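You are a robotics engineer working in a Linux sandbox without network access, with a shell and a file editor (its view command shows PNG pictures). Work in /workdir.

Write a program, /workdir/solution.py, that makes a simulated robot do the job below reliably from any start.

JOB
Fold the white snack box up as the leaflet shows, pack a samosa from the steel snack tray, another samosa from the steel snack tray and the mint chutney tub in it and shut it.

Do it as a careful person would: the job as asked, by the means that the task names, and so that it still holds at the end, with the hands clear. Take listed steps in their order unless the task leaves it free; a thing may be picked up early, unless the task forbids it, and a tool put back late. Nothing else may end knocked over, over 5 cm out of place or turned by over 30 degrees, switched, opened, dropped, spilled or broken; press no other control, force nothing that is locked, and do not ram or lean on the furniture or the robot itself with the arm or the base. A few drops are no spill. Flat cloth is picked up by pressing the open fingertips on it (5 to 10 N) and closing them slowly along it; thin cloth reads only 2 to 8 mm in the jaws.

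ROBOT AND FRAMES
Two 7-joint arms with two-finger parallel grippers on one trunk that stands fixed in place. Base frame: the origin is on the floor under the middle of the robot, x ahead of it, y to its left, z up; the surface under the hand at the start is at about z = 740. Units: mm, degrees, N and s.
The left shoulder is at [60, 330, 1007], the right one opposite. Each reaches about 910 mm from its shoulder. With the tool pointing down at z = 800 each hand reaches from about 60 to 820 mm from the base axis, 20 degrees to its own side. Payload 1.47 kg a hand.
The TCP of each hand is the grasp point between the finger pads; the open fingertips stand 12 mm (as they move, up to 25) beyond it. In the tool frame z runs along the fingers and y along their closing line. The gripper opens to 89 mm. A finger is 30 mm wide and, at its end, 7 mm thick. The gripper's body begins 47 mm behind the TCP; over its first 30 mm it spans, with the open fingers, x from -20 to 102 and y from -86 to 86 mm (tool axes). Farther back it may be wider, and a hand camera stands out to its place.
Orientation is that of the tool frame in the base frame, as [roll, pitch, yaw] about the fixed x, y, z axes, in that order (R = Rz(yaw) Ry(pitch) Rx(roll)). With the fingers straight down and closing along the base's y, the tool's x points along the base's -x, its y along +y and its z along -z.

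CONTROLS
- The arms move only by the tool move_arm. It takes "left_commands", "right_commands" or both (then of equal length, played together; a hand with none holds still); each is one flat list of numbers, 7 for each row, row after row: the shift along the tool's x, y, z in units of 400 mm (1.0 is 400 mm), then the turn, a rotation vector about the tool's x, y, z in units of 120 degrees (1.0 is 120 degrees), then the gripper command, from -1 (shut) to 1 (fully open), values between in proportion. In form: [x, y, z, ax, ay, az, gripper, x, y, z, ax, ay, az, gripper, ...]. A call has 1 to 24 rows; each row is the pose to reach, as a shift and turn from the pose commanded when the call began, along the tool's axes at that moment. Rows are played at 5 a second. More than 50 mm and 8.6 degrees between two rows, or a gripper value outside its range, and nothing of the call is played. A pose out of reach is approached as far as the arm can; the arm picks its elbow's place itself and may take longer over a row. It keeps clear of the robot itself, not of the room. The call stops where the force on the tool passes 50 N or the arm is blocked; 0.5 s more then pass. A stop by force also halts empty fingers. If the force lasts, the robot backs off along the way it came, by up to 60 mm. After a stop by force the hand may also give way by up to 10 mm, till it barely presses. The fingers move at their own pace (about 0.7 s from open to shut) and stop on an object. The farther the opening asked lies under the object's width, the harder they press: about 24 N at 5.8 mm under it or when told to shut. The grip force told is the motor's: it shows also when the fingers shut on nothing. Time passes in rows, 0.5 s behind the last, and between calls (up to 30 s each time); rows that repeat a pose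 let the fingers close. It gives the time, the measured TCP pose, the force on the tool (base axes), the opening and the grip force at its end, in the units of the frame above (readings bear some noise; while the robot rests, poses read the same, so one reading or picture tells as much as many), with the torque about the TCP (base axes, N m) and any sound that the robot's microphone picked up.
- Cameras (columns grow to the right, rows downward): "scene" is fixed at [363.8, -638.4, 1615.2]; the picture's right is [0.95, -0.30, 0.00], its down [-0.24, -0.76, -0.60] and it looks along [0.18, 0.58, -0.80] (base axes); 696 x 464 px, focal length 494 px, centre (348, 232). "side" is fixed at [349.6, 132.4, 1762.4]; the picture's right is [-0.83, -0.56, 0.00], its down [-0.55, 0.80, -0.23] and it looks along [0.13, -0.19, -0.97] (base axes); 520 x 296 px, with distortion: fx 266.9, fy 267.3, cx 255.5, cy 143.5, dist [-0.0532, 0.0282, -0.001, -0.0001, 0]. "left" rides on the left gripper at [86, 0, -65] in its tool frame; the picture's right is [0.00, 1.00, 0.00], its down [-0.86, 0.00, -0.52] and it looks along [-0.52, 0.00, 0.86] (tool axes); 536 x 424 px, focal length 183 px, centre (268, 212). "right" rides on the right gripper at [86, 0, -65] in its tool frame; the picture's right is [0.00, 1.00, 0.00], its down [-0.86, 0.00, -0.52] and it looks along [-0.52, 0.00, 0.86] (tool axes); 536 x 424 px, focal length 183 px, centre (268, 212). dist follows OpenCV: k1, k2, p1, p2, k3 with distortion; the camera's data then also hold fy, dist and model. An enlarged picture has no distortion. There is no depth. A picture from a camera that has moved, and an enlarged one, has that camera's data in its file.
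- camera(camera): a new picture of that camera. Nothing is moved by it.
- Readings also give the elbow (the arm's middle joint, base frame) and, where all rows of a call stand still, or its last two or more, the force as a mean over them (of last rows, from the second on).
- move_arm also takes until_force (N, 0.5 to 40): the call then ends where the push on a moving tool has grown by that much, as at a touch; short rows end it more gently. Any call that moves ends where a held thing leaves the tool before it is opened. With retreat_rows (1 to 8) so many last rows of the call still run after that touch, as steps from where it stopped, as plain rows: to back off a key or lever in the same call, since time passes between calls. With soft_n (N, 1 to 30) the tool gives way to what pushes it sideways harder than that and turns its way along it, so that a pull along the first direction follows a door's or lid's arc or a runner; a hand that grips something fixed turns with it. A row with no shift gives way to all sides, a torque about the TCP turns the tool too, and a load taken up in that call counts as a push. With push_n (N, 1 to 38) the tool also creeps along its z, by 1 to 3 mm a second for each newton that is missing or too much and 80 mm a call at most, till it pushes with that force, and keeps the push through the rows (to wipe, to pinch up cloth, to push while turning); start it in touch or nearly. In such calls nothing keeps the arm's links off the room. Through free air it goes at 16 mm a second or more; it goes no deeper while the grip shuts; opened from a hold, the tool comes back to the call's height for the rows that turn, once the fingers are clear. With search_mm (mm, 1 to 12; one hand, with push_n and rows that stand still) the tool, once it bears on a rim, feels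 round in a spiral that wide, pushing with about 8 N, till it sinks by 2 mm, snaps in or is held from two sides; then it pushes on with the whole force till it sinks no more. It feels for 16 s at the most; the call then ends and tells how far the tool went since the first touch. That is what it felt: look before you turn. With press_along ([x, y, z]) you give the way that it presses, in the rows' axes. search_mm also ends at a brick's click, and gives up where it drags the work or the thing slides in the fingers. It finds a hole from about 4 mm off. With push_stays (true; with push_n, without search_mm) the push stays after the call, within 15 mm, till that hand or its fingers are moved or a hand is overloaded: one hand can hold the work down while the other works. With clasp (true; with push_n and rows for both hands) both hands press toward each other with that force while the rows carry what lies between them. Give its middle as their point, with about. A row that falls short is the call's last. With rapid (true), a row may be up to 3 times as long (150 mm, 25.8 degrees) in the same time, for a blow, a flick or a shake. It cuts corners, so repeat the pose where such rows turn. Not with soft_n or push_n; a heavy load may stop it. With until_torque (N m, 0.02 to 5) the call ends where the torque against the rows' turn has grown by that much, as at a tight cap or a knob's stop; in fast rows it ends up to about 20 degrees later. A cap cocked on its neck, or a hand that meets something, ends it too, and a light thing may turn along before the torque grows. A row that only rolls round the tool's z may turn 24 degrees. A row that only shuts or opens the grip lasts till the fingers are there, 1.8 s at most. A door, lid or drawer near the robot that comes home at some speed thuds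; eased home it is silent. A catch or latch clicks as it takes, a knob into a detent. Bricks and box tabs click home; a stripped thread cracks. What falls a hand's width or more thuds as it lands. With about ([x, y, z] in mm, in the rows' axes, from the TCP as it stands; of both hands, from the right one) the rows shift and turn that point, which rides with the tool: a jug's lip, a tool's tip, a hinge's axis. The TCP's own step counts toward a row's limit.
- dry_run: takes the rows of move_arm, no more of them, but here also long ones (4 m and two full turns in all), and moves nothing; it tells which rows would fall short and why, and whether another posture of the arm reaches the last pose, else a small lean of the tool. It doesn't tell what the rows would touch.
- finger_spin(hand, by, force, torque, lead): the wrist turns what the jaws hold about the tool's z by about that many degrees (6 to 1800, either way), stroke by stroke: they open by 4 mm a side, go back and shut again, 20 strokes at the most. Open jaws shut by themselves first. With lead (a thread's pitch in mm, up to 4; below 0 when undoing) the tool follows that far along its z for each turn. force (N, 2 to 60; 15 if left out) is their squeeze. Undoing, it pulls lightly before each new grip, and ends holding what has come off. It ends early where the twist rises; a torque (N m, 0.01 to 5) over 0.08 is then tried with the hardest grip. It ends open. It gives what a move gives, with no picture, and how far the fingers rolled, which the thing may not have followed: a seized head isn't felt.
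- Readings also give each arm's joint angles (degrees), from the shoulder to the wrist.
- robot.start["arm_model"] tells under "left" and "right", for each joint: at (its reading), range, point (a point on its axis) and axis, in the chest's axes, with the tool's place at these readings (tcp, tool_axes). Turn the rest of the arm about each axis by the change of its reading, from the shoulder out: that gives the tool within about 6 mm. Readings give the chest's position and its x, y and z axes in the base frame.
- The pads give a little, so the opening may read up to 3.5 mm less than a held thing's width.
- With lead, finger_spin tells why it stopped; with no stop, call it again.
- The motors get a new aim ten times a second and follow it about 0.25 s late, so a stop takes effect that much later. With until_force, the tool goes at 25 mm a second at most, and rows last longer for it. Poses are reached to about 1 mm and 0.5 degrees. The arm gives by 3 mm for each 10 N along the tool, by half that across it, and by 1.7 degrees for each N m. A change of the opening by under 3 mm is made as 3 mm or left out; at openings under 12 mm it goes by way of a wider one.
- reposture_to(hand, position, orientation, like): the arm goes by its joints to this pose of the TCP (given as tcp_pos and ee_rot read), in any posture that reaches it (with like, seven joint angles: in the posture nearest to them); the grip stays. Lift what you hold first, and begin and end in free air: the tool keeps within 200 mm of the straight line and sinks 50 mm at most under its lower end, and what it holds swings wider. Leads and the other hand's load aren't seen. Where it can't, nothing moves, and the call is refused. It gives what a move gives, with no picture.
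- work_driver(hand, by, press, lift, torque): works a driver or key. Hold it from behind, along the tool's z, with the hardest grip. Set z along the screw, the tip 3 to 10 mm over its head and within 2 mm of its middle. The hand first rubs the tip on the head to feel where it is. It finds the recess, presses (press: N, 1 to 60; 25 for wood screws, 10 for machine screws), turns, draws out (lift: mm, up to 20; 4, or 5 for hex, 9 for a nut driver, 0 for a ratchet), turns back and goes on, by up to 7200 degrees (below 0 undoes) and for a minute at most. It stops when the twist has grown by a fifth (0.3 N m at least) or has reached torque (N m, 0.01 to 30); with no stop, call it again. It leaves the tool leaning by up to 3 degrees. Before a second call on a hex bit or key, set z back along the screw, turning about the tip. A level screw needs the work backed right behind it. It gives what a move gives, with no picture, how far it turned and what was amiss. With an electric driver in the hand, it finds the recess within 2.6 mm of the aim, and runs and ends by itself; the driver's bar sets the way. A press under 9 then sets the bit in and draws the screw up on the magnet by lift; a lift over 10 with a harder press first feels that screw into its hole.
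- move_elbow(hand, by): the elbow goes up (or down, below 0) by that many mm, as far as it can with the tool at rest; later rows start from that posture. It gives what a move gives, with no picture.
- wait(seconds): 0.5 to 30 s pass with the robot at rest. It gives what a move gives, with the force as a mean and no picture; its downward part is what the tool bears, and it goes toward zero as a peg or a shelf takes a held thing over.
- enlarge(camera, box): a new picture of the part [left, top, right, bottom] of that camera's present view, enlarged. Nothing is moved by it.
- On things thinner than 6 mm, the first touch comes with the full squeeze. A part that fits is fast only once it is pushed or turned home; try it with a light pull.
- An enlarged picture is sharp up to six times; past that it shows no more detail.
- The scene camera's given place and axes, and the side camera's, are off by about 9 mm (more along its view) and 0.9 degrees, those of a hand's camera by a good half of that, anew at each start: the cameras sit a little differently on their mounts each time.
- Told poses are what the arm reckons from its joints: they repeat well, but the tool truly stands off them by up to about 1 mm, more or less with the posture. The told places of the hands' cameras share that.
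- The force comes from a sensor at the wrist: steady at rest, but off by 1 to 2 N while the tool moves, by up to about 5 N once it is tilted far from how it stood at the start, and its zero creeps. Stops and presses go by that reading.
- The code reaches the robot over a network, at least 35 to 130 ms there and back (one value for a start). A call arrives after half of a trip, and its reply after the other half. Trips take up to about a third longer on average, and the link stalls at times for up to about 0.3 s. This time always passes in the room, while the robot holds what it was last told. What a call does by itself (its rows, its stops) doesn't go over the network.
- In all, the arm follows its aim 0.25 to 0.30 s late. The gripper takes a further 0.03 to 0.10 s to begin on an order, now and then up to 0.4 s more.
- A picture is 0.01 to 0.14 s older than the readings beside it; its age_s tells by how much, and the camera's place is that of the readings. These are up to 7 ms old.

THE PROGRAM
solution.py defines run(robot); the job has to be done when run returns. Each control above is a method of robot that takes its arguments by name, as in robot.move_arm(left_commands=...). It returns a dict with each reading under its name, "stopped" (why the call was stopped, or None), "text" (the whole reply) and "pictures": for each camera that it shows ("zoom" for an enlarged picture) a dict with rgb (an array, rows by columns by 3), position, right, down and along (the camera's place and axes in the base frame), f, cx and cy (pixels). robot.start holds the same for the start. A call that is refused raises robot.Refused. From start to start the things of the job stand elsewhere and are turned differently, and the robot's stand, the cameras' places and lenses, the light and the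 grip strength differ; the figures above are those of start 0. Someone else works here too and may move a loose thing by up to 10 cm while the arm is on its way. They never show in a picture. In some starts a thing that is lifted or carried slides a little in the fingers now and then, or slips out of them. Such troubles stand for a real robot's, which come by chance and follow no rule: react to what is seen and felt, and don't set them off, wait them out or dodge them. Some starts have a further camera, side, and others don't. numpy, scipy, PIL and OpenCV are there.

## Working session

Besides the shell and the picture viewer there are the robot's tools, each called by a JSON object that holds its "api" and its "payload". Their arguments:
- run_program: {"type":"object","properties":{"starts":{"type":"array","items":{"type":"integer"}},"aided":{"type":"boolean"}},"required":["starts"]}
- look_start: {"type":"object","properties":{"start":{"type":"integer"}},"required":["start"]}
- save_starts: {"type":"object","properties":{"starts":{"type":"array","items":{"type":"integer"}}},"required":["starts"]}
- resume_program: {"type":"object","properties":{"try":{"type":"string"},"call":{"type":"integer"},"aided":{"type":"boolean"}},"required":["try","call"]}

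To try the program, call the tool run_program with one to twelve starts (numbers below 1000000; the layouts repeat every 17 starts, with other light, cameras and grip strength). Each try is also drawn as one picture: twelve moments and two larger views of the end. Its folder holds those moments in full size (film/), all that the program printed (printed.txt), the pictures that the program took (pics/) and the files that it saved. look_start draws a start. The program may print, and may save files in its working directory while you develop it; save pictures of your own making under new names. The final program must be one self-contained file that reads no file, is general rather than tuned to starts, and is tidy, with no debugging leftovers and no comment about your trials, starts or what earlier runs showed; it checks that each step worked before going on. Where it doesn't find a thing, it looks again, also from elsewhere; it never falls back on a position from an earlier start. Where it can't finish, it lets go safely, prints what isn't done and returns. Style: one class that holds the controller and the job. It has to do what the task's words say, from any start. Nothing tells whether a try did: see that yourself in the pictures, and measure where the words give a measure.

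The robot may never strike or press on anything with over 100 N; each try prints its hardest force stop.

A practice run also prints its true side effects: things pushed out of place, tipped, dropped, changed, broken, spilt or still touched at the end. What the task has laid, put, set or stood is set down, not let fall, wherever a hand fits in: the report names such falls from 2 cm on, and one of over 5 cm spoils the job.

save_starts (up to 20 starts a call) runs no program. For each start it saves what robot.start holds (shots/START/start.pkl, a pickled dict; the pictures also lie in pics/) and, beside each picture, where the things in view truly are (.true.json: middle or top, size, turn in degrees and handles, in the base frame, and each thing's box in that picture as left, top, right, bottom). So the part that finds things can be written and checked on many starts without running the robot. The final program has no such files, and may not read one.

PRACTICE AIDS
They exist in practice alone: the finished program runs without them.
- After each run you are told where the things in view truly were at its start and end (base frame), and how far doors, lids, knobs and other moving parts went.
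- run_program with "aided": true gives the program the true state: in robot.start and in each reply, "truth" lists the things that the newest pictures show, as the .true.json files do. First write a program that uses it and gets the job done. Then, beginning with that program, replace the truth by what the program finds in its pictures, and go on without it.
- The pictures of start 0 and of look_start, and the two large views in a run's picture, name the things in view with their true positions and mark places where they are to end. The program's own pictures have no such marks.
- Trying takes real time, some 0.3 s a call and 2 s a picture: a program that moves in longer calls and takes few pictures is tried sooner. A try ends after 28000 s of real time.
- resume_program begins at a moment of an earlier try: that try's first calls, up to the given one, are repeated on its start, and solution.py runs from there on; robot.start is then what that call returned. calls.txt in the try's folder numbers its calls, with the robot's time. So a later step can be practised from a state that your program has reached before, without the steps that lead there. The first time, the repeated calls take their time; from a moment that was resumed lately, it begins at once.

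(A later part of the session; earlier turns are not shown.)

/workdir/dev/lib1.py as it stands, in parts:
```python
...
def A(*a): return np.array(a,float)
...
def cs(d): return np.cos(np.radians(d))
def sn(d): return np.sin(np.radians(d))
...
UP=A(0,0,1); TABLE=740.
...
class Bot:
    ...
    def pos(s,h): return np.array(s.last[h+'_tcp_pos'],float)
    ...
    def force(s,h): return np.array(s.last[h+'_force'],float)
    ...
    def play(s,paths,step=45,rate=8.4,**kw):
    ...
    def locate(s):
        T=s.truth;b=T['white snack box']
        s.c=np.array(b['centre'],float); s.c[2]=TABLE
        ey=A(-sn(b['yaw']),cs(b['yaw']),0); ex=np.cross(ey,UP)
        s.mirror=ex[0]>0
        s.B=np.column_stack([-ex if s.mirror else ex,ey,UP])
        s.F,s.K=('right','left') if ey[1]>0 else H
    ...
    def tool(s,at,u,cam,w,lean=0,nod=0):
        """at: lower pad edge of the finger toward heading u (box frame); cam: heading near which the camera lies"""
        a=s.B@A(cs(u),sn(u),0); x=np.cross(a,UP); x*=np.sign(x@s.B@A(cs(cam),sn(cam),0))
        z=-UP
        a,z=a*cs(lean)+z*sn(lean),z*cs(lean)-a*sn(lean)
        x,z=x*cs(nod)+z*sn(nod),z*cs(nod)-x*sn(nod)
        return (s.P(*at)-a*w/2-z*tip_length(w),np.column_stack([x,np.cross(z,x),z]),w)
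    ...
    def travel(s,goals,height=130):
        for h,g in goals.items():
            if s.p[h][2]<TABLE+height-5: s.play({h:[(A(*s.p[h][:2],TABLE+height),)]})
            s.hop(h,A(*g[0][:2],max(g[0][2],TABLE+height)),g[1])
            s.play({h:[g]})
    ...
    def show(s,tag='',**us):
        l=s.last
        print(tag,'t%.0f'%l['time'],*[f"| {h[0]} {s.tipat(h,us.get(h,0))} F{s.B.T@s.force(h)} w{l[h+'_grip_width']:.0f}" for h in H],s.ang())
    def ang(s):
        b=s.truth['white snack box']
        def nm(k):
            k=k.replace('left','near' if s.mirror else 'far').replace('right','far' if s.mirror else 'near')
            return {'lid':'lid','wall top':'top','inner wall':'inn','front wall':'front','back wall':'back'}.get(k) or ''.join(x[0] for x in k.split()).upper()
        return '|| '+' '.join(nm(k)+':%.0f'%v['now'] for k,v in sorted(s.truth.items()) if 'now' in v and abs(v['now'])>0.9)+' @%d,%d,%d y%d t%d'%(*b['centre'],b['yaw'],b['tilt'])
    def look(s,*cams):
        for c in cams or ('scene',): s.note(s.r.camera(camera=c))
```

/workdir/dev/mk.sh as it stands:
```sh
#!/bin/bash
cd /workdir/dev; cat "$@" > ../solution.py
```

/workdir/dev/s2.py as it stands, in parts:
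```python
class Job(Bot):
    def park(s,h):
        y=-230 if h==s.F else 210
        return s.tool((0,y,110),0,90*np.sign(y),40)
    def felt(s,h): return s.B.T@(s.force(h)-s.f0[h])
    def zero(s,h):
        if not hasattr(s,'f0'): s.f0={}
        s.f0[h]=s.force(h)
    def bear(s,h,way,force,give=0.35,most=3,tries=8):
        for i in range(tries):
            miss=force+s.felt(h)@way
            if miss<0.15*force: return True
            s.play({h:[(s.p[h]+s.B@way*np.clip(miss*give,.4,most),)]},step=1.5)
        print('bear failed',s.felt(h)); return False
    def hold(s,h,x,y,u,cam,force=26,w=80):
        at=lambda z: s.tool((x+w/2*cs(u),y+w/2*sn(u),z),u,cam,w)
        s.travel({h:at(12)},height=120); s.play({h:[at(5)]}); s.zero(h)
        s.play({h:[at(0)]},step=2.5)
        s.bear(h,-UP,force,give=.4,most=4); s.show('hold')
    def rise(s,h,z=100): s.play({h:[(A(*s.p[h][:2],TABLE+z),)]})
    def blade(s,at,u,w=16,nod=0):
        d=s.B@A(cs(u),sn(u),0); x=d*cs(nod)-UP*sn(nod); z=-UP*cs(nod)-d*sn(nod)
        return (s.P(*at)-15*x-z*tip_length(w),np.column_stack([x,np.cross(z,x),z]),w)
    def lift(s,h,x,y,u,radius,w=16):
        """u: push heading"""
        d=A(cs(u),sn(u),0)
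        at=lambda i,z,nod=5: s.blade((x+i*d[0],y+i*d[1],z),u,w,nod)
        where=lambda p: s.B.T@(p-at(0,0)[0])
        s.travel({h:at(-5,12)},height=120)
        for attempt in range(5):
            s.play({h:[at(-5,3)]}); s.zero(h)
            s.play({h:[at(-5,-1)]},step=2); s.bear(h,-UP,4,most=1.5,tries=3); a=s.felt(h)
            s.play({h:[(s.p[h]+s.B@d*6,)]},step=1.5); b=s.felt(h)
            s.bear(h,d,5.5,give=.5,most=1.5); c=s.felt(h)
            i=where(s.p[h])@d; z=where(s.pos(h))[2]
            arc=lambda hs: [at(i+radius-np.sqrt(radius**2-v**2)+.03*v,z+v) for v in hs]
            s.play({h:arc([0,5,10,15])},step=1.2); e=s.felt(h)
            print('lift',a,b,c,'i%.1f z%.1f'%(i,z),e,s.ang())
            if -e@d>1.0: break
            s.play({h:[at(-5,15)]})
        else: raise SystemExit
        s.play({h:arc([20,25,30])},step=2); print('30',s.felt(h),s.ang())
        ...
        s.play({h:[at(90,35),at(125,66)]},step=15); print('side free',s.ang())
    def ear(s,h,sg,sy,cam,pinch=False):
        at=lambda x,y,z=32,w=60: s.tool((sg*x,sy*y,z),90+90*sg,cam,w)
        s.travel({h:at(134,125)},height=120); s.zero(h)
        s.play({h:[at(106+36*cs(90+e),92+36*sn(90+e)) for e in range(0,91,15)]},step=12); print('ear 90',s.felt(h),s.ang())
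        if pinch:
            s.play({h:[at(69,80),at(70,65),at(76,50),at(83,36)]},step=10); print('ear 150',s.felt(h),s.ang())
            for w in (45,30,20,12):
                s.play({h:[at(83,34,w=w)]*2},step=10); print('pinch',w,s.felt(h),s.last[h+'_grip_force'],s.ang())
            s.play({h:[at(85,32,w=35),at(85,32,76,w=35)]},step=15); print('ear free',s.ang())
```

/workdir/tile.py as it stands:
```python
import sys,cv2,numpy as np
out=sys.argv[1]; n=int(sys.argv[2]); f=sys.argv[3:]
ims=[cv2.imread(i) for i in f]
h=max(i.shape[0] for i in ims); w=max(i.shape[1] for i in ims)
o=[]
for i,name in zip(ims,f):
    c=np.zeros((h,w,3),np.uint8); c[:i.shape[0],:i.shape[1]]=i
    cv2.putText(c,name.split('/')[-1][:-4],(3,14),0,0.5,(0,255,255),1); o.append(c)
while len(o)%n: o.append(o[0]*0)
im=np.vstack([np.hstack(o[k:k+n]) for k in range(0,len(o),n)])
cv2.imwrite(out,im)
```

{"api": "resume_program", "payload": {"try": "024_start8", "call": 23, "aided": true}}

```text
start 8: the program ran to its end; ended at 111 s after 46 calls; force stops 0; side effects: snack box is still touched; picture: runs/026_start8/film.png
truly, at the start (base frame, mm): white snack box middle [407.0, -139.0, 741.0], turned 172.0 degrees; samosa middle [629.0, 284.0, 754.0], turned -180.0 degrees; white snack box inside top [407.0, -140.0, 742.0], turned 172.0 degrees; samosa middle [623.0, 200.0, 754.0], turned -130.0 degrees; mint chutney tub middle [605.0, 114.0, 756.0], turned 172.0 degrees; white snack box left side middle [530.0, -155.0, 741.0], turned to 0.0 degrees (shut 90.0, open 0.0); white snack box left back ear middle [516.0, -261.0, 741.0], turned to 0.0 degrees (shut 90.0, open 0.0); white snack box left front ear middle [544.0, -50.0, 741.0], turned to -0.0 degrees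 (shut 90.0, open 0.0); white snack box back wall middle [393.0, -245.0, 741.0], turned to -0.0 degrees (shut 90.0, open 0.0); white snack box left lid wing middle [492.0, -368.0, 741.0], turned to 0.0 degrees (shut 90.0, open 0.0); snack box leaflet middle [807.0, -105.0, 873.0], turned -90.0 degrees; white snack box front wall middle [422.0, -32.0, 741.0], turned to -0.0 degrees (shut 90.0, open 0.0); white snack box lid middle [379.0, -348.0, 741.0], turned to 0.0 degrees (shut 90.0, open 0.0); white snack box wall top middle [426.0, -2.0, 741.0], turned to -0.0 degrees (shut 90.0, open 0.0); steel snack tray middle [617.0, 203.0, 746.0], turned 172.0 degrees; white snack box inner wall middle [430.0, 28.0, 741.0], turned to -0.0 degrees (shut 90.0, open 0.0)
truly, at the end (base frame, mm): white snack box middle [411.0, -143.0, 741.0], turned 172.0 degrees; samosa middle [629.0, 284.0, 754.0], turned -180.0 degrees; white snack box inside top [411.0, -144.0, 742.0], turned 172.0 degrees; samosa middle [623.0, 200.0, 754.0], turned -130.0 degrees; mint chutney tub middle [605.0, 114.0, 756.0], turned 172.0 degrees; white snack box front wall middle [425.0, -36.0, 741.0], turned to 0.0 degrees (shut 90.0, open 0.0); white snack box right side middle [288.0, -126.0, 741.0], turned to 0.0 degrees (shut 90.0, open 0.0); white snack box wall top middle [429.0, -6.0, 741.0], turned to -0.0 degrees (shut 90.0, open 0.0); white snack box right back ear middle [274.0, -232.0, 741.0], turned to 0.1 degrees (shut 90.0, open 0.0); white snack box inner wall middle [433.0, 24.0, 741.0], turned to -0.0 degrees (shut 90.0, open 0.0); white snack box left front ear middle [531.0, -51.0, 766.0], turned to -0.1 degrees (shut 90.0, open 0.0); white snack box left side middle [517.0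, -157.0, 767.0], turned to 66.8 degrees (shut 90.0, open 0.0); white snack box right front ear middle [302.0, -21.0, 741.0], turned to 0.0 degrees (shut 90.0, open 0.0); white snack box back wall middle [397.0, -250.0, 741.0], turned to 0.0 degrees (shut 90.0, open 0.0); white snack box right lid wing middle [269.0, -341.0, 741.0], turned to 0.0 degrees (shut 90.0, open 0.0); white snack box left back ear middle [503.0, -262.0, 766.0], turned to -0.1 degrees (shut 90.0, open 0.0)
truly, parts that move: white snack box left side turns from 90 (shut) to 0 (open) degrees: 0 at the start, 0 to 66.8 on the way, 66.8 at the end; white snack box left back ear turns from 90 (shut) to 0 (open) degrees: 0 at the start, -0.1 to 0 on the way, -0.1 at the end; white snack box left front ear turns from 90 (shut) to 0 (open) degrees: -0 at the start, -0.1 to -0 on the way, -0.1 at the end; white snack box back wall turns from 90 (shut) to 0 (open) degrees: -0 at the start, -0 to -0 on the way, 0 at the end; white snack box left lid wing turns from 90 (shut) to 0 (open) degrees: 0 at the start, 0 to 0 on the way, 0 at the end; white snack box front wall turns from 90 (shut) to 0 (open) degrees: -0 at the start, -0 to -0 on the way, 0 at the end; white snack box lid turns from 90 (shut) to 0 (open) degrees: 0 at the start, 0 to 0 on the way, 0 at the end; white snack box wall top turns from 90 (shut) to 0 (open) degrees: -0 at the start, -0 to -0 on the way, -0 at the end
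hop [ 41.3 -36.5   0.  166.9   4.8  52.9  46.3] [42.1, -36.4, -1.0, 167.0, 4.2, 52.8, 46.7] 5.0 s [-0.5  0.1 -0.4] None
lift [3.6 0.1 6.4] [4.6 0.8 7.1] [ 6.7 -0.5  7.3] i2.0 z0.1 [-0.1  0.2  0. ] || FS:67 @408,-141,741 y172 t0
lift [0.7 0.6 3.8] [2.  0.4 3.6] [ 6.3 -0.4  5.2] i3.9 z0.3 [-0.1  0.1 -0.1] || FS:67 @409,-142,741 y172 t0
lift [1.3 0.5 5.3] [15.4 -3.1 10.2] [15.4 -3.1 10.2] i1.0 z0.1 [ 0.3 -0.2  0. ] || FS:67 @409,-142,741 y172 t0
lift [3.3 0.5 5.7] [4.5 0.4 7.3] [4.8 0.9 9.1] i2.1 z-0.1 [ 0.3  0.  -0.2] || FS:67 @410,-142,741 y172 t0
lift [1.5 0.8 5.1] [4.7 0.7 8. ] [6.3 0.3 5.7] i6.3 z0.1 [ 0.4  0.1 -0.4] || FS:67 @411,-143,741 y172 t0
```

```bash
cd /workdir; sed -n 22,32p runs/026*/calls.txt; cat > dev/e11.py <<'E'
def run(robot):
    b=Job(robot); h='right'; Y=45; d=A(-1,0,0)
    b.look('left',h)
    for nod,up,push,step,w in ((5,0,4,1.2,16),(5,0.4,4,1.2,16),(5,0,6,1.2,16),(10,0,4,1.2,16),(10,0.3,6,1.2,16),(0,0,4,1.2,16),(5,0,4,0.7,16),(5,0,4,2,16),(5,0,4,1.2,60),(5,0,2.5,1.2,16)):
        b.locate()
        at=lambda i,z: b.blade((152-i,Y,z),180,w,nod)
        where=lambda: (b.B.T@(b.pos(h)-at(0,0)[0]))*A(-1,1,1)
        b.play({h:[at(-4,8),at(-4,3)]}); b.zero(h)
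        b.play({h:[at(-4,-4)]},step=1,until_force=2.5)
        o=['%g %g %g %g %g:'%(nod,up,push,step,w),where(),b.felt(h)]
        ax=[float(v) for v in b.R[h].T@b.B@d]
        p=b.p[h]+UP*up
        b.play({h:[(p,)]*4},push_n=push,press_along=ax); o+=['|',where(),b.felt(h)]
        b.play({h:[(b.p[h]+UP*15,)]},step=step,push_n=push,press_along=ax); o+=['|',where(),b.felt(h)]
        print(*o,b.truth['right side']['now'])
        b.play({h:[at(-4,16)]})
E
sh dev/mk.sh lib1.py s2.py e11.py
```

```text
22 49.5 s move_arm
23 49.6 s camera
24 49.6 s camera
25 50.5 s move_arm
26 55.5 s reposture_to
27 56.6 s move_arm
28 57.4 s move_arm
29 58.5 s move_arm
30 59.3 s move_arm
31 60.1 s move_arm
32 61.5 s move_arm
```

{"api": "resume_program", "payload": {"try": "026_start8", "call": 27, "aided": true}}

```text
start 8: the program ran to its end; ended at 138 s after 52 calls; force stops 0; side effects: snack box is still touched; picture: runs/027_start8/film.png
truly, at the start (base frame, mm): white snack box middle [407.0, -139.0, 741.0], turned 172.0 degrees; samosa middle [629.0, 284.0, 754.0], turned -180.0 degrees; white snack box inside top [407.0, -140.0, 742.0], turned 172.0 degrees; samosa middle [623.0, 200.0, 754.0], turned -130.0 degrees; mint chutney tub middle [605.0, 114.0, 756.0], turned 172.0 degrees; white snack box left side middle [530.0, -155.0, 741.0], turned to 0.0 degrees (shut 90.0, open 0.0); white snack box left back ear middle [516.0, -261.0, 741.0], turned to 0.0 degrees (shut 90.0, open 0.0); white snack box left front ear middle [544.0, -50.0, 741.0], turned to -0.0 degrees (shut 90.0, open 0.0); white snack box back wall middle [393.0, -245.0, 741.0], turned to -0.0 degrees (shut 90.0, open 0.0); white snack box left lid wing middle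 [492.0, -368.0, 741.0], turned to 0.0 degrees (shut 90.0, open 0.0); snack box leaflet middle [807.0, -105.0, 873.0], turned -90.0 degrees; white snack box front wall middle [422.0, -32.0, 741.0], turned to -0.0 degrees (shut 90.0, open 0.0); white snack box lid middle [379.0, -348.0, 741.0], turned to 0.0 degrees (shut 90.0, open 0.0); white snack box wall top middle [426.0, -2.0, 741.0], turned to -0.0 degrees (shut 90.0, open 0.0); steel snack tray middle [617.0, 203.0, 746.0], turned 172.0 degrees; white snack box inner wall middle [430.0, 28.0, 741.0], turned to -0.0 degrees (shut 90.0, open 0.0)
truly, at the end (base frame, mm): white snack box middle [455.0, -140.0, 741.0], turned 175.0 degrees; samosa middle [629.0, 284.0, 754.0], turned -180.0 degrees; white snack box inside top [455.0, -141.0, 742.0], turned 175.0 degrees; samosa middle [623.0, 200.0, 754.0], turned -130.0 degrees; mint chutney tub middle [605.0, 114.0, 756.0], turned 172.0 degrees; white snack box front wall middle [465.0, -33.0, 741.0], turned to 0.0 degrees (shut 90.0, open 0.0); white snack box right side middle [332.0, -129.0, 741.0], turned to 0.2 degrees (shut 90.0, open 0.0); white snack box right back ear middle [323.0, -235.0, 741.0], turned to 0.1 degrees (shut 90.0, open 0.0); white snack box wall top middle [467.0, -2.0, 741.0], turned to -0.0 degrees (shut 90.0, open 0.0); white snack box right front ear middle [341.0, -23.0, 741.0], turned to 0.0 degrees (shut 90.0, open 0.0); white snack box inner wall middle [470.0, 27.0, 741.0], turned to -0.0 degrees (shut 90.0, open 0.0); white snack box left front ear middle [572.0, -43.0, 766.0], turned to -0.1 degrees (shut 90.0, open 0.0); white snack box left side middle [562.0, -149.0, 767.0], turned to 66.1 degrees (shut 90.0, open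 0.0); white snack box back wall middle [446.0, -247.0, 741.0], turned to -0.0 degrees (shut 90.0, open 0.0); white snack box right lid wing middle [322.0, -345.0, 741.0], turned to 0.0 degrees (shut 90.0, open 0.0); white snack box left back ear middle [553.0, -255.0, 766.0], turned to -0.1 degrees (shut 90.0, open 0.0)
truly, parts that move: white snack box left side turns from 90 (shut) to 0 (open) degrees: 0 at the start, 0 to 66.8 on the way, 66.1 at the end; white snack box left back ear turns from 90 (shut) to 0 (open) degrees: 0 at the start, -0.1 to 0 on the way, -0.1 at the end; white snack box left front ear turns from 90 (shut) to 0 (open) degrees: -0 at the start, -0.1 to -0 on the way, -0.1 at the end; white snack box back wall turns from 90 (shut) to 0 (open) degrees: -0 at the start, -0.1 to -0 on the way, -0 at the end; white snack box left lid wing turns from 90 (shut) to 0 (open) degrees: 0 at the start, 0 to 0 on the way, 0 at the end; white snack box front wall turns from 90 (shut) to 0 (open) degrees: -0 at the start, -0 to 0.2 on the way, 0 at the end; white snack box lid turns from 90 (shut) to 0 (open) degrees: 0 at the start, 0 to 0 on the way, 0 at the end; white snack box wall top turns from 90 (shut) to 0 (open) degrees: -0 at the start, -0 to -0 on the way, -0 at the end
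5 0 4 1.2 16: [-3.7 -0.9  0.3] [0.1 0.  1.1] | [ 1.6 -1.1  0.4] [1.6 0.8 0.4] | [10.1 -1.4 15.4] [ 0.  -0.2 -0.1] 0.0
5 0.4 4 1.2 16: [-4.2  0.5  0.2] [-0.2 -0.2  0.3] | [1.5 0.4 0.5] [0.7 0.5 0.3] | [20.2 -0.  15.9] [ 0.   0.  -0.1] 0.1
5 0 6 1.2 16: [-4.2  0.7  0.3] [ 0.1 -0.4  0. ] | [3.6 0.7 0.3] [ 0.4 -0.5 -0.1] | [34.1  0.6 15.5] [ 0.1 -0.6  0. ] 0.4
10 0 4 1.2 16: [-3.6 -0.2  0.3] [0.2 0.1 0.4] | [ 2.5 -0.2  0.4] [ 0.4 -0.1  0.2] | [23.1 -0.3 15.2] [0. 0. 0.] 0.0
10 0.3 6 1.2 16: [-4.4  0.3  0.3] [0.5 0.1 0.7] | [5.3 0.2 0.5] [0.6 0.3 0.1] | [36.9 -0.1 15.7] [0.1 0.2 0.1] 0.0
0 0 4 1.2 16: [-4.1  0.3  0.2] [-0.3 -0.1  0.4] | [2.1 0.4 0.5] [-0.   0.1  0.1] | [22.2 -0.  15.3] [-0.2 -0.   0. ] 0.1
5 0 4 0.7 16: [-3.3  0.1  0.3] [-0.   0.1 -0.1] | [2.4 0.3 0.4] [ 0.  -0.4  0.1] | [37.7  0.2 14.9] [ 0.  -0.1 -0.1] 0.2
5 0 4 2 16: [-3.4  0.4  0.1] [0.2 0.3 0.1] | [ 2.9 -0.   0.5] [ 0.7 -0.1  0.1] | [16.1  0.4 15.5] [-0.   0.1  0. ] 0.2
5 0 4 1.2 60: [-4.3 -0.3  0.3] [-0.   0.1 -0.2] | [ 1.8 -0.2  0.2] [0.5 0.3 0.2] | [23.3 -0.4 15.8] [ 0.  -0.1 -0.2] 0.2
5 0 2.5 1.2 16: [-4.2 -0.1  0.1] [ 0.  -0.1  0. ] | [-0.8  0.1  0.3] [-0.2  0.1 -0.4] | [12.1  0.4 15. ] [-0.1 -0.1 -0.8] 0.2
```

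```bash
cd /workdir; python3 - <<'E'
s=open('dev/e11.py').read()
s=s.replace("    b.look('left',h)\n","    b.look('left',h); b.show('before'); b.f0={'left':A(0,0,0)}; b.w['left']=80; b.bear('left',-UP,26,give=.4,most=4); b.show('after')\n")
open('dev/e11.py','w').write(s)
E
sh dev/mk.sh lib1.py s2.py e11.py
```

```text
(no output)
```

{"api": "resume_program", "payload": {"try": "026_start8", "call": 27, "aided": true}}

```text
start 8: the program ran to its end; ended at 140 s after 53 calls; force stops 0; side effects: snack box is still touched; picture: runs/028_start8/film.png
truly, at the start (base frame, mm): white snack box middle [407.0, -139.0, 741.0], turned 172.0 degrees; samosa middle [629.0, 284.0, 754.0], turned -180.0 degrees; white snack box inside top [407.0, -140.0, 742.0], turned 172.0 degrees; samosa middle [623.0, 200.0, 754.0], turned -130.0 degrees; mint chutney tub middle [605.0, 114.0, 756.0], turned 172.0 degrees; white snack box left side middle [530.0, -155.0, 741.0], turned to 0.0 degrees (shut 90.0, open 0.0); white snack box left back ear middle [516.0, -261.0, 741.0], turned to 0.0 degrees (shut 90.0, open 0.0); white snack box left front ear middle [544.0, -50.0, 741.0], turned to -0.0 degrees (shut 90.0, open 0.0); white snack box back wall middle [393.0, -245.0, 741.0], turned to -0.0 degrees (shut 90.0, open 0.0); white snack box left lid wing middle [492.0, -368.0, 741.0], turned to 0.0 degrees (shut 90.0, open 0.0); snack box leaflet middle [807.0, -105.0, 873.0], turned -90.0 degrees; white snack box front wall middle [422.0, -32.0, 741.0], turned to -0.0 degrees (shut 90.0, open 0.0); white snack box lid middle [379.0, -348.0, 741.0], turned to 0.0 degrees (shut 90.0, open 0.0); white snack box wall top middle [426.0, -2.0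, 741.0], turned to -0.0 degrees (shut 90.0, open 0.0); steel snack tray middle [617.0, 203.0, 746.0], turned 172.0 degrees; white snack box inner wall middle [430.0, 28.0, 741.0], turned to -0.0 degrees (shut 90.0, open 0.0)
truly, at the end (base frame, mm): white snack box middle [453.0, -136.0, 741.0], turned 178.0 degrees; samosa middle [629.0, 284.0, 754.0], turned -180.0 degrees; white snack box inside top [453.0, -137.0, 742.0], turned 178.0 degrees; samosa middle [623.0, 200.0, 754.0], turned -130.0 degrees; mint chutney tub middle [605.0, 114.0, 756.0], turned 172.0 degrees; white snack box front wall middle [457.0, -28.0, 741.0], turned to 0.0 degrees (shut 90.0, open 0.0); white snack box right side middle [329.0, -131.0, 741.0], turned to 0.3 degrees (shut 90.0, open 0.0); white snack box right back ear middle [325.0, -238.0, 741.0], turned to 0.1 degrees (shut 90.0, open 0.0); white snack box wall top middle [458.0, 2.0, 741.0], turned to -0.0 degrees (shut 90.0, open 0.0); white snack box right front ear middle [333.0, -25.0, 741.0], turned to 0.0 degrees (shut 90.0, open 0.0); white snack box inner wall middle [459.0, 32.0, 741.0], turned to -0.0 degrees (shut 90.0, open 0.0); white snack box left side middle [560.0, -140.0, 767.0], turned to 66.1 degrees (shut 90.0, open 0.0); white snack box left front ear middle [564.0, -33.0, 766.0], turned to -0.1 degrees (shut 90.0, open 0.0); white snack box back wall middle [449.0, -244.0, 741.0], turned to -0.0 degrees (shut 90.0, open 0.0); white snack box right lid wing middle [330.0, -347.0, 741.0], turned to 0.0 degrees (shut 90.0, open 0.0); white snack box left back ear middle [556.0, -246.0, 766.0], turned to -0.1 degrees (shut 90.0, open 0.0)
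truly, parts that move: white snack box left side turns from 90 (shut) to 0 (open) degrees: 0 at the start, 0 to 66.8 on the way, 66.1 at the end; white snack box left back ear turns from 90 (shut) to 0 (open) degrees: 0 at the start, -0.1 to 0 on the way, -0.1 at the end; white snack box left front ear turns from 90 (shut) to 0 (open) degrees: -0 at the start, -0.1 to -0 on the way, -0.1 at the end; white snack box back wall turns from 90 (shut) to 0 (open) degrees: -0 at the start, -0 to -0 on the way, -0 at the end; white snack box left lid wing turns from 90 (shut) to 0 (open) degrees: 0 at the start, 0 to 0 on the way, 0 at the end; white snack box front wall turns from 90 (shut) to 0 (open) degrees: -0 at the start, -0 to 0.1 on the way, 0 at the end; white snack box lid turns from 90 (shut) to 0 (open) degrees: 0 at the start, 0 to 0 on the way, 0 at the end; white snack box wall top turns from 90 (shut) to 0 (open) degrees: -0 at the start, -0 to -0 on the way, -0 at the end
before t57 | l [ 40.4 -59.4   1.6] F[ 4.5 -3.9 21.4] w84 | r [172.3  38.4  13.5] F[ 0.2 -0.2  0.1] w15 || FS:67 @407,-141,741 y172 t0
after t58 | l [ 40.8 -59.4   1.6] F[ 5.  -4.1 23.5] w84 | r [172.2  53.4  13.6] F[ 0.3 -0.1 -0.1] w15 || FS:67 @407,-141,741 y172 t0
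5 0 4 1.2 16: [-4.2 -0.9  0.1] [0.8 0.3 0. ] | [ 1.2 -0.5  0.3] [ 1.6  0.4 -0.2] | [13.3 -1.1 15. ] [ 0.4  0.5 -0.6] 0.7
5 0.4 4 1.2 16: [-4.5  0.5  0.3] [0.1 0.3 0.7] | [ 1.3 -0.   0.5] [0.7 0.8 0.1] | [17.7  0.  15.3] [0.2 0.2 0.3] 1.1
5 0 6 1.2 16: [-4.5 -0.   0.1] [ 0.1 -0.1  0.2] | [4.5 0.6 0.4] [0.5 0.1 0.3] | [34.5  0.6 15.3] [-0.1 -0.3 -0.1] 0.4
10 0 4 1.2 16: [-4.2 -0.4  0.3] [ 0.  -0.2  0.2] | [ 1.9 -0.6  0.4] [ 0.2 -0.2  0.3] | [22.5 -0.7 14.9] [-0.1  0.1  0.1] 0.0
10 0.3 6 1.2 16: [-4.2  0.2  0.4] [-0.1 -0.   0. ] | [5.4 0.4 0.3] [ 0.3 -0.1 -0.1] | [37.   0.1 15.8] [-0.1 -0.2 -0.3] 0.0
0 0 4 1.2 16: [-4.3  0.1  0.3] [0.1 0.  0.2] | [2.  0.6 0.5] [0.2 0.  0.1] | [22.8 -0.1 15.3] [0.2 0.  0.1] 0.3
5 0 4 0.7 16: [-4.2  0.5  0.2] [-0.1 -0.2  0.4] | [2.4 0.5 0.4] [ 0.3 -0.2 -0.4] | [37.4  0.7 15.4] [ 0.1  0.1 -0.4] 0.1
5 0 4 2 16: [-3.8 -0.   0.3] [-0.3  0.2 -0.2] | [ 2.3 -0.3  0.5] [ 0.2  0.1 -0.5] | [15.2 -0.2 15. ] [-0.3 -0.  -0.2] 0.3
5 0 4 1.2 60: [-3.4 -0.6  0.2] [ 0.1 -0.2  0.3] | [ 2.5 -0.3  0.3] [0.4 0.1 0.1] | [22.5 -0.2 15.2] [-0.2 -0.1 -0.2] 0.3
5 0 2.5 1.2 16: [-3.6 -0.1  0.3] [0.2 0.2 0.3] | [-0.6  0.6  0.4] [-0.1 -0.   0.1] | [12.2  0.6 15.6] [ 0.2  0.  -0.2] 0.3
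```

```bash
cd /workdir; ls runs/028*/film runs/028*/pics; python3 tile.py v/a.png 2 runs/028*/pics/*left.png runs/028*/pics/*right.png $(ls runs/028*/film/*|tail -3) 
```

```text
runs/028_start8/film:
00_50s.png
01_55s.png
02_62s.png
03_73s.png
04_81s.png
05_89s.png
06_97s.png
07_106s.png
08_115s.png
09_130s.png
10_139s.png
11_140s.png

runs/028_start8/pics:
038_left.json
038_left.png
039_right.json
039_right.png
```

View /workdir/v/a.png

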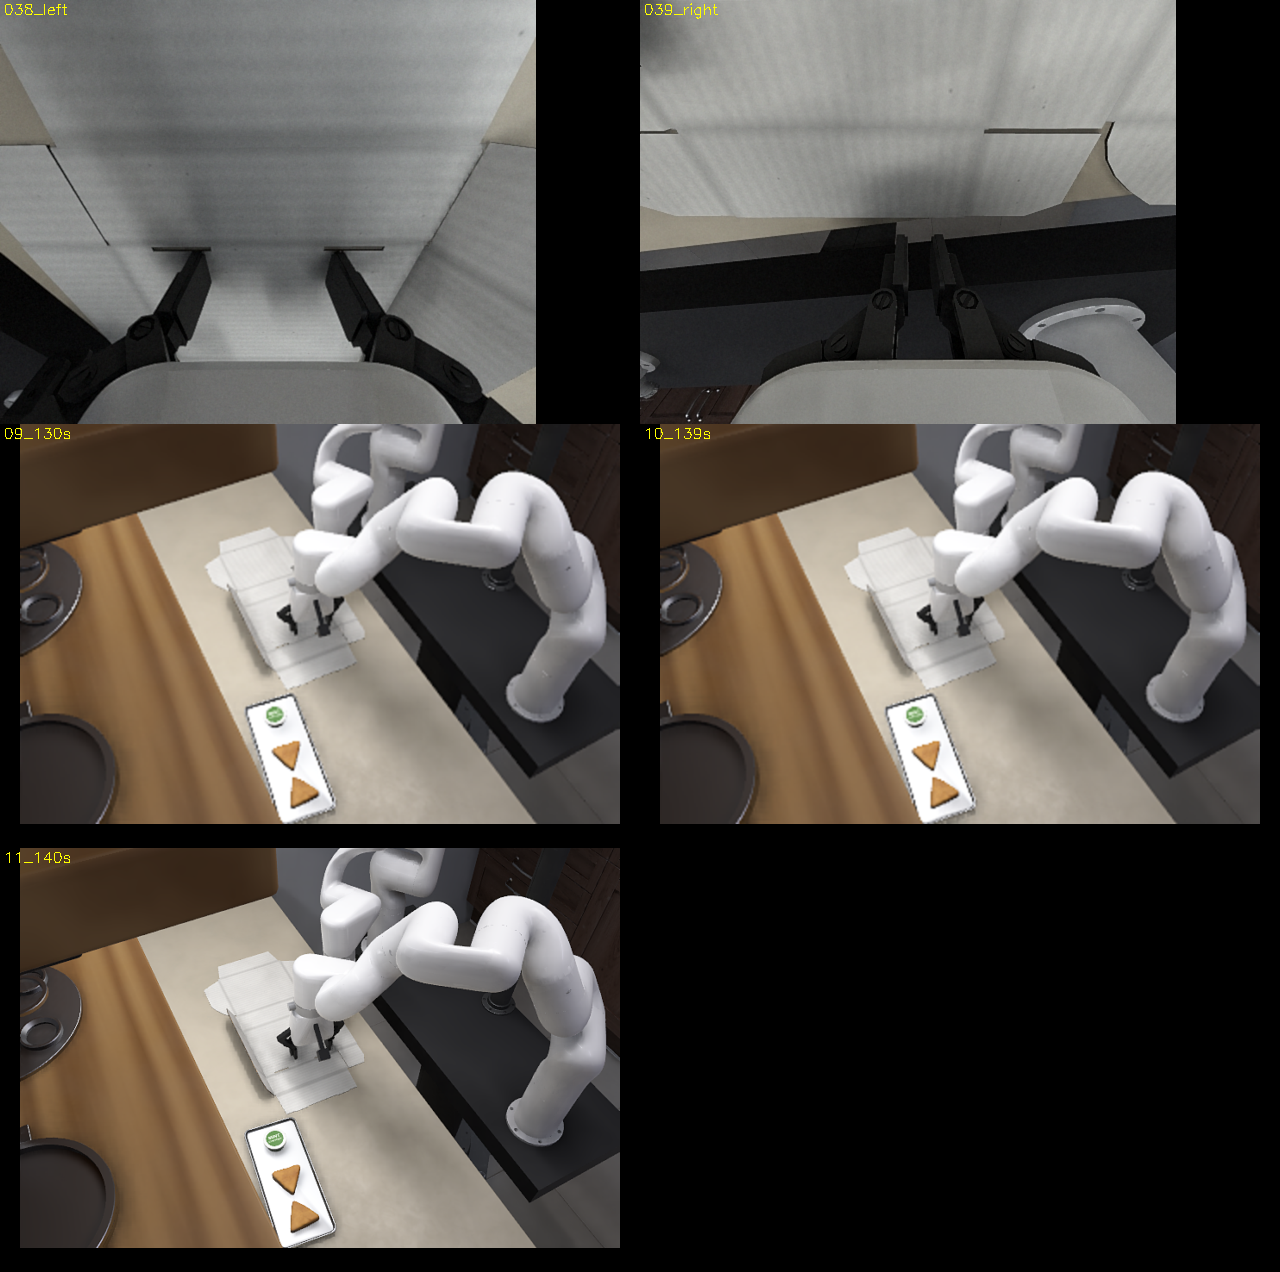

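```bash
cd /workdir; python3 - <<'E'
s=open('dev/e11.py').read()
s=s.replace("b.bear('left',-UP,26,give=.4,most=4)","b.play({'left':[(None,)]*5},push_n=26,push_stays=True)")
s=s.replace("b.truth['right side']['now'])","b.truth['right side']['now'],b.force('left'),b.truth['white snack box']['centre'][:2])")
open('dev/e11.py','w').write(s)
E
sh dev/mk.sh lib1.py s2.py e11.py
```

```text
(no output)
```

{"api": "resume_program", "payload": {"try": "026_start8", "call": 27, "aided": true}}

```text
start 8: the program ran to its end; ended at 100 s after 29 calls; force stops 0; side effects: snack box is still touched; picture: runs/029_start8/film.png
truly, at the start (base frame, mm): white snack box middle [407.0, -139.0, 741.0], turned 172.0 degrees; samosa middle [629.0, 284.0, 754.0], turned -180.0 degrees; white snack box inside top [407.0, -140.0, 742.0], turned 172.0 degrees; samosa middle [623.0, 200.0, 754.0], turned -130.0 degrees; mint chutney tub middle [605.0, 114.0, 756.0], turned 172.0 degrees; white snack box left side middle [530.0, -155.0, 741.0], turned to 0.0 degrees (shut 90.0, open 0.0); white snack box left back ear middle [516.0, -261.0, 741.0], turned to 0.0 degrees (shut 90.0, open 0.0); white snack box left front ear middle [544.0, -50.0, 741.0], turned to -0.0 degrees (shut 90.0, open 0.0); white snack box back wall middle [393.0, -245.0, 741.0], turned to -0.0 degrees (shut 90.0, open 0.0); white snack box left lid wing middle [492.0, -368.0, 741.0], turned to 0.0 degrees (shut 90.0, open 0.0); snack box leaflet middle [807.0, -105.0, 873.0], turned -90.0 degrees; white snack box front wall middle [422.0, -32.0, 741.0], turned to -0.0 degrees (shut 90.0, open 0.0); white snack box lid middle [379.0, -348.0, 741.0], turned to 0.0 degrees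 (shut 90.0, open 0.0); white snack box wall top middle [426.0, -2.0, 741.0], turned to -0.0 degrees (shut 90.0, open 0.0); steel snack tray middle [617.0, 203.0, 746.0], turned 172.0 degrees; white snack box inner wall middle [430.0, 28.0, 741.0], turned to -0.0 degrees (shut 90.0, open 0.0)
truly, at the end (base frame, mm): white snack box middle [413.0, -144.0, 741.0], turned 173.0 degrees; samosa middle [629.0, 284.0, 754.0], turned -180.0 degrees; white snack box inside top [413.0, -145.0, 742.0], turned 173.0 degrees; samosa middle [623.0, 200.0, 754.0], turned -130.0 degrees; mint chutney tub middle [605.0, 114.0, 756.0], turned 172.0 degrees; white snack box front wall middle [426.0, -37.0, 741.0], turned to 0.0 degrees (shut 90.0, open 0.0); white snack box right side middle [290.0, -128.0, 741.0], turned to 0.0 degrees (shut 90.0, open 0.0); white snack box wall top middle [430.0, -7.0, 741.0], turned to -0.0 degrees (shut 90.0, open 0.0); white snack box right back ear middle [277.0, -234.0, 741.0], turned to 0.1 degrees (shut 90.0, open 0.0); white snack box inner wall middle [434.0, 23.0, 741.0], turned to -0.0 degrees (shut 90.0, open 0.0); white snack box left front ear middle [532.0, -51.0, 766.0], turned to -0.1 degrees (shut 90.0, open 0.0); white snack box left side middle [519.0, -157.0, 767.0], turned to 66.7 degrees (shut 90.0, open 0.0); white snack box right front ear middle [303.0, -23.0, 741.0], turned to 0.1 degrees (shut 90.0, open 0.0); white snack box back wall middle [400.0, -251.0, 741.0], turned to 0.0 degrees (shut 90.0, open 0.0); white snack box right lid wing middle [273.0, -344.0, 741.0], turned to 0.0 degrees (shut 90.0, open 0.0); white snack box left back ear middle [506.0, -263.0, 766.0], turned to -0.1 degrees (shut 90.0, open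 0.0)
truly, parts that move: white snack box left side turns from 90 (shut) to 0 (open) degrees: 0 at the start, 0 to 66.8 on the way, 66.7 at the end; white snack box left back ear turns from 90 (shut) to 0 (open) degrees: 0 at the start, -0.1 to 0 on the way, -0.1 at the end; white snack box left front ear turns from 90 (shut) to 0 (open) degrees: -0 at the start, -0.1 to -0 on the way, -0.1 at the end; white snack box back wall turns from 90 (shut) to 0 (open) degrees: -0 at the start, -0 to -0 on the way, 0 at the end; white snack box left lid wing turns from 90 (shut) to 0 (open) degrees: 0 at the start, 0 to 0 on the way, 0 at the end; white snack box front wall turns from 90 (shut) to 0 (open) degrees: -0 at the start, -0 to -0 on the way, 0 at the end; white snack box lid turns from 90 (shut) to 0 (open) degrees: 0 at the start, 0 to 0 on the way, 0 at the end; white snack box wall top turns from 90 (shut) to 0 (open) degrees: -0 at the start, -0 to -0 on the way, -0 at the end
before t57 | l [ 40.4 -59.4   1.6] F[ 4.5 -3.9 21.4] w84 | r [172.3  38.4  13.5] F[ 0.2 -0.2  0.1] w15 || FS:67 @407,-141,741 y172 t0
after t58 | l [ 40.9 -59.4   1.5] F[ 5.8 -5.1 26. ] w85 | r [172.3  53.4  13.6] F[ 0.2 -0.1  0. ] w15 || FS:67 @407,-141,741 y172 t0
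5 0 4 1.2 16: [-4.8 -0.7  0.2] [ 0.2  0.4 -0.4] | [ 0.3 -1.2  0.3] [4.2 0.6 2.2] | [10.6 -1.2 15.5] [ 0.5  0.1 -0.2] 0.7 [-4.2  4.6 25. ] [408.0, -142.0]
5 0.4 4 1.2 16: [-4.   0.3  0.4] [0.3 0.1 0.1] | [0.3 0.1 0.7] [ 2.4  0.3 -0.1] | [ 9.4  0.1 15.5] [0.1 0.  0.1] 0.2 [-3.8  3.3 24.4] [409.0, -142.0]
5 0 6 1.2 16: [-5.1  0.7  0.3] [-0.2  0.1 -0.1] | [1.4 1.  0.5] [ 4.9 -0.   2.8] | [ 7.1 -0.1 15.5] [-0.1 -0.   0.1] 0.0 [-3.2  2.5 24.5] [411.0, -143.0]
10 0 4 1.2 16: [-4.3  0.2  0.4] [ 0.  -0.1  0.2] | [0.4 0.3 0.6] [ 6.5 -1.4  4.7] | [ 6.3  0.6 15.3] [0.1 0.2 0. ] 0.0 [-3.   2.3 24.3] [412.0, -143.0]
10 0.3 6 1.2 16: [-4.1 -0.2  0.3] [-0.1  0.2  0.1] | [0.2 0.6 0.5] [ 7.6 -0.1  3.1] | [ 2.8  1.4 14.1] [ 3.5  0.3 -1. ] 13.7 [-2.1  2.2 25.2] [413.0, -144.0]
SHORT right 3.1 mm 0.5 deg [38.9, -17.3, 4.4, 174.8, 2.7, 22.1, 47.8] []
```

```bash
cd /workdir; cat > dev/e11.py <<'E'
def run(robot):
    b=Job(robot); h='right'; Y=45; d=A(-1,0,0)
    b.look('left',h); b.w['left']=80; b.play({'left':[(None,)]*5},push_n=28,push_stays=True)
    for nod,push,w in ((5,5,16),(15,5,16),(0,5,16),(5,5,0)):
        b.locate()
        at=lambda i,z: b.blade((152-i,Y,z),180,w,nod)
        where=lambda: (b.B.T@(b.pos(h)-at(0,0)[0]))*A(-1,1,1)
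        b.play({h:[at(-4,8),at(-4,3)]}); b.zero(h)
        b.play({h:[at(-4,-4)]},step=1,until_force=2.5)
        ax=[float(v) for v in b.R[h].T@b.B@d]
        b.play({h:[(None,)]*6},push_n=push,press_along=ax)
        i0,_,z0=where(); print('nod',nod,'w',w,where(),b.felt(h))
        for v in np.arange(1.5,16,1.5):
            b.play({h:[at(i0+1.5+56-np.sqrt(56**2-v*v),z0+v)]})
            print('   ',where(),b.felt(h),'%.1f'%(56*sn(b.truth['right side']['now'])-where()[2]))
            if b.truth['right side']['now']<.5 and v>2: break
        b.play({h:[at(-4,16)]})
E
sed -i 's/e>3+0.6/e>4+0.6/' dev/lib1.py; sh dev/mk.sh lib1.py s2.py e11.py
```

```text
(no output)
```

{"api": "resume_program", "payload": {"try": "026_start8", "call": 27, "aided": true}}

```text
start 8: the program ran to its end; ended at 111 s after 57 calls; force stops 0; side effects: snack box is still touched; picture: runs/030_start8/film.png
truly, at the start (base frame, mm): white snack box middle [407.0, -139.0, 741.0], turned 172.0 degrees; samosa middle [629.0, 284.0, 754.0], turned -180.0 degrees; white snack box inside top [407.0, -140.0, 742.0], turned 172.0 degrees; samosa middle [623.0, 200.0, 754.0], turned -130.0 degrees; mint chutney tub middle [605.0, 114.0, 756.0], turned 172.0 degrees; white snack box left side middle [530.0, -155.0, 741.0], turned to 0.0 degrees (shut 90.0, open 0.0); white snack box left back ear middle [516.0, -261.0, 741.0], turned to 0.0 degrees (shut 90.0, open 0.0); white snack box left front ear middle [544.0, -50.0, 741.0], turned to -0.0 degrees (shut 90.0, open 0.0); white snack box back wall middle [393.0, -245.0, 741.0], turned to -0.0 degrees (shut 90.0, open 0.0); white snack box left lid wing middle [492.0, -368.0, 741.0], turned to 0.0 degrees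 (shut 90.0, open 0.0); snack box leaflet middle [807.0, -105.0, 873.0], turned -90.0 degrees; white snack box front wall middle [422.0, -32.0, 741.0], turned to -0.0 degrees (shut 90.0, open 0.0); white snack box lid middle [379.0, -348.0, 741.0], turned to 0.0 degrees (shut 90.0, open 0.0); white snack box wall top middle [426.0, -2.0, 741.0], turned to -0.0 degrees (shut 90.0, open 0.0); steel snack tray middle [617.0, 203.0, 746.0], turned 172.0 degrees; white snack box inner wall middle [430.0, 28.0, 741.0], turned to -0.0 degrees (shut 90.0, open 0.0)
truly, at the end (base frame, mm): white snack box middle [414.0, -145.0, 741.0], turned 173.0 degrees; samosa middle [629.0, 284.0, 754.0], turned -180.0 degrees; white snack box inside top [414.0, -146.0, 742.0], turned 173.0 degrees; samosa middle [623.0, 200.0, 754.0], turned -130.0 degrees; mint chutney tub middle [605.0, 114.0, 756.0], turned 172.0 degrees; white snack box front wall middle [427.0, -38.0, 741.0], turned to 0.0 degrees (shut 90.0, open 0.0); white snack box right side middle [291.0, -130.0, 741.0], turned to 0.0 degrees (shut 90.0, open 0.0); white snack box wall top middle [431.0, -8.0, 741.0], turned to -0.0 degrees (shut 90.0, open 0.0); white snack box right back ear middle [278.0, -235.0, 741.0], turned to 0.1 degrees (shut 90.0, open 0.0); white snack box inner wall middle [435.0, 22.0, 741.0], turned to -0.0 degrees (shut 90.0, open 0.0); white snack box left front ear middle [533.0, -52.0, 766.0], turned to -0.1 degrees (shut 90.0, open 0.0); white snack box left side middle [520.0, -158.0, 767.0], turned to 66.7 degrees (shut 90.0, open 0.0); white snack box right front ear middle [304.0, -24.0, 741.0], turned to 0.0 degrees (shut 90.0, open 0.0); white snack box back wall middle [401.0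, -252.0, 741.0], turned to 0.0 degrees (shut 90.0, open 0.0); white snack box right lid wing middle [274.0, -345.0, 741.0], turned to 0.0 degrees (shut 90.0, open 0.0); white snack box left back ear middle [507.0, -263.0, 766.0], turned to -0.1 degrees (shut 90.0, open 0.0)
truly, parts that move: white snack box left side turns from 90 (shut) to 0 (open) degrees: 0 at the start, 0 to 66.8 on the way, 66.7 at the end; white snack box left back ear turns from 90 (shut) to 0 (open) degrees: 0 at the start, -0.1 to 0 on the way, -0.1 at the end; white snack box left front ear turns from 90 (shut) to 0 (open) degrees: -0 at the start, -0.1 to -0 on the way, -0.1 at the end; white snack box back wall turns from 90 (shut) to 0 (open) degrees: -0 at the start, -0 to -0 on the way, 0 at the end; white snack box left lid wing turns from 90 (shut) to 0 (open) degrees: 0 at the start, 0 to 0 on the way, 0 at the end; white snack box front wall turns from 90 (shut) to 0 (open) degrees: -0 at the start, -0 to -0 on the way, 0 at the end; white snack box lid turns from 90 (shut) to 0 (open) degrees: 0 at the start, 0 to 0 on the way, 0 at the end; white snack box wall top turns from 90 (shut) to 0 (open) degrees: -0 at the start, -0 to -0 on the way, -0 at the end
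nod 5 w 16 [ 1.4 -0.4  0.4] [3.9 0.8 0.9]
    [2.6 0.6 0.7] [ 4.2  0.3 -0.5] -0.3
    [2.8 0.8 1.7] [ 4.5  1.1 -0.5] -0.3
    [2.9 0.6 3.1] [ 4.4  1.  -0.2] -0.6
    [3.4 0.2 5.8] [ 2.1  0.9 -1. ] -0.9
    [3.8 0.3 6.3] [ 3.3 -0.3 -1. ] -1.0
    [ 5.3 -0.7  9. ] [-0.1 -0.2 -0.2] -8.5
    [ 5.9 -0.3 10. ] [-0.1  0.1 -0.4] -9.5
    [ 5.7  0.1 11.4] [-0.1  0.2 -0.2] -10.9
    [ 6.6 -0.2 13.5] [-0.3 -0.  -0.1] -13.0
    [ 6.7 -0.2 15. ] [-0.1  0.1 -0.1] -14.5
nod 15 w 16 [1.  0.2 0.3] [ 5.6 -1.4  1.7]
    [1.7 0.8 0.5] [ 5.7 -0.2 -0.2] -0.3
    [1.9 0.8 1.9] [ 5.4 -0.1 -0.1] -0.4
    [1.9 0.9 3.9] [ 4.8 -0.  -0.5] -0.3
    [2.3 1.  4.7] [ 4.9 -0.1 -0.5] -0.2
    [2.6 0.8 6.5] [ 4.7  1.2 -0.5] -0.3
    [2.7 1.  7.6] [ 5.   0.1 -0.3] -0.3
    [3.2 0.8 9.4] [ 4.3  1.3 -0.9] -0.3
    [ 3.3  0.9 11.2] [ 4.4  0.1 -0.7] -0.2
    [ 3.6  0.7 11.7] [ 5.   1.5 -0.9] -0.3
    [ 4.   1.2 13.6] [ 4.2 -0.  -1.1] -0.4
nod 0 w 16 [ 0.5 -0.4  0.4] [ 4.9 -1.1  1.6]
    [1.1 0.2 0.6] [ 5.2 -1.6  0. ] -0.3
    [1.  0.1 1.7] [ 4.3 -0.1  0.5] -0.3
    [1.  0.3 3.2] [ 4.1 -1.5 -0.2] -0.0
    [1.4 0.4 4.7] [ 4.3  0.  -0.2] -0.5
    [1.7 0.2 6.9] [ 3.8 -0.1 -0.4] -0.4
    [1.7 0.4 7.6] [ 4.  -0.4 -0.3] -0.3
    [2.  0.7 9.7] [ 3.6 -0.3 -1. ] -0.3
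    [ 2.2  0.5 10.6] [ 4.1  0.3 -0.8] -0.3
    [ 2.8  0.6 12.5] [ 5.9 -1.  -0.6] -0.3
    [ 3.   0.7 13.7] [ 3.8 -0.3 -1. ] -0.4
nod 5 w 0 [0.5 0.2 0.2] [2.9 1.  0.9]
    [1.2 0.3 0.7] [ 6.9 -0.6 -0.1] -0.1
    [1.1 0.4 2. ] [ 5.3  0.6 -0.2] -0.2
    [1.4 0.2 3.1] [ 4.8  0.9 -0.2] -0.2
    [1.6 0.3 4.2] [ 4.4  0.3 -0.3] -0.1
    [1.8 0.2 6.6] [ 4.2  0.5 -0.6] -0.2
    [1.7 0.2 7.6] [ 4.5  0.4 -0.7] -0.3
    [2.3 0.1 9.6] [ 4.4  0.2 -0.4] -0.3
    [ 4.6 -0.8 12. ] [0.3 0.1 0. ] -12.0
```

```bash
cd /workdir; python3 - <<'E'
s=open('dev/s2.py').read()
a=s.index("    def hold(s"); b=s.index("    def rise(s")
s=s[:a]+'''    def hold(s,h,x,y,u,cam,force=26,w=80):
        at=lambda z: s.tool((x+w/2*cs(u),y+w/2*sn(u),z),u,cam,w)
        s.travel({h:at(4)},height=120)
        s.play({h:[(None,)]*8},push_n=force,push_stays=True); s.show('hold')
'''+s[b:]
a=s.index("    def lift(s"); b=s.index("    def ear(s")
s=s[:a]+'''    def lift(s,h,x,y,u,radius,w=16,nod=12):
        """u: push heading"""
        d=A(cs(u),sn(u),0)
        at=lambda i,z: s.blade((x+i*d[0],y+i*d[1],z),u,w,nod)
        where=lambda: s.B.T@(s.pos(h)-at(0,0)[0])
        s.travel({h:at(-5,4)},height=120)
        for attempt in range(8):
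            s.zero(h)
            s.play({h:[at(-5,-4)]},step=1,until_force=2.5)
            s.play({h:[(None,)]*7},push_n=5,press_along=[float(v) for v in s.R[h].T@s.B@d]); c=s.felt(h)
            i=where()@d; z=where()[2]
            arc=lambda hs: [at(i+2+radius-np.sqrt(radius**2-v**2)+.03*v,z+v) for v in hs]
            s.play({h:arc([0,5,10,15])},step=1.2); e=s.felt(h)
            print('lift',c,'i%.1f z%.1f'%(i,z),e,s.ang())
            if -e@d>1.0: break
            s.play({h:[at(-5,15),at(-5,4)]})
        else: raise SystemExit
        s.play({h:arc([20,25,30])},step=2); print('30',s.felt(h),s.ang())
    def side(s,h,sg,y0,y):
        u=90+90*sg
        s.lift(h,sg*152,y0,u,56)
        at=lambda x,y,z: s.blade((sg*x,y,z),u)
        s.play({h:[at(128,y0,27),at(110,y,27),at(70,y,27)]},step=6); print('side top',s.felt(h),s.ang())
        s.play({h:[at(90,y,35),at(125,y,66)]},step=15); print('side free',s.ang())
'''+s[b:]
open('dev/s2.py','w').write(s)
E
cat > dev/e10.py <<'E'
def run(robot):
    b=Job(robot); F,K=b.F,b.K
    b.travel({K:b.park(K)})
    b.hold(F,0,-50,0,-90); b.look(F); b.locate()
    for sg in (-1,1):
        b.side(K,sg,5,50); b.look(K); b.locate()
    b.ear(K,-1,1,90,pinch=True); b.look(K,'scene'); b.show('end')
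E
sh dev/mk.sh lib1.py s2.py e10.py
```

```text
(no output)
```

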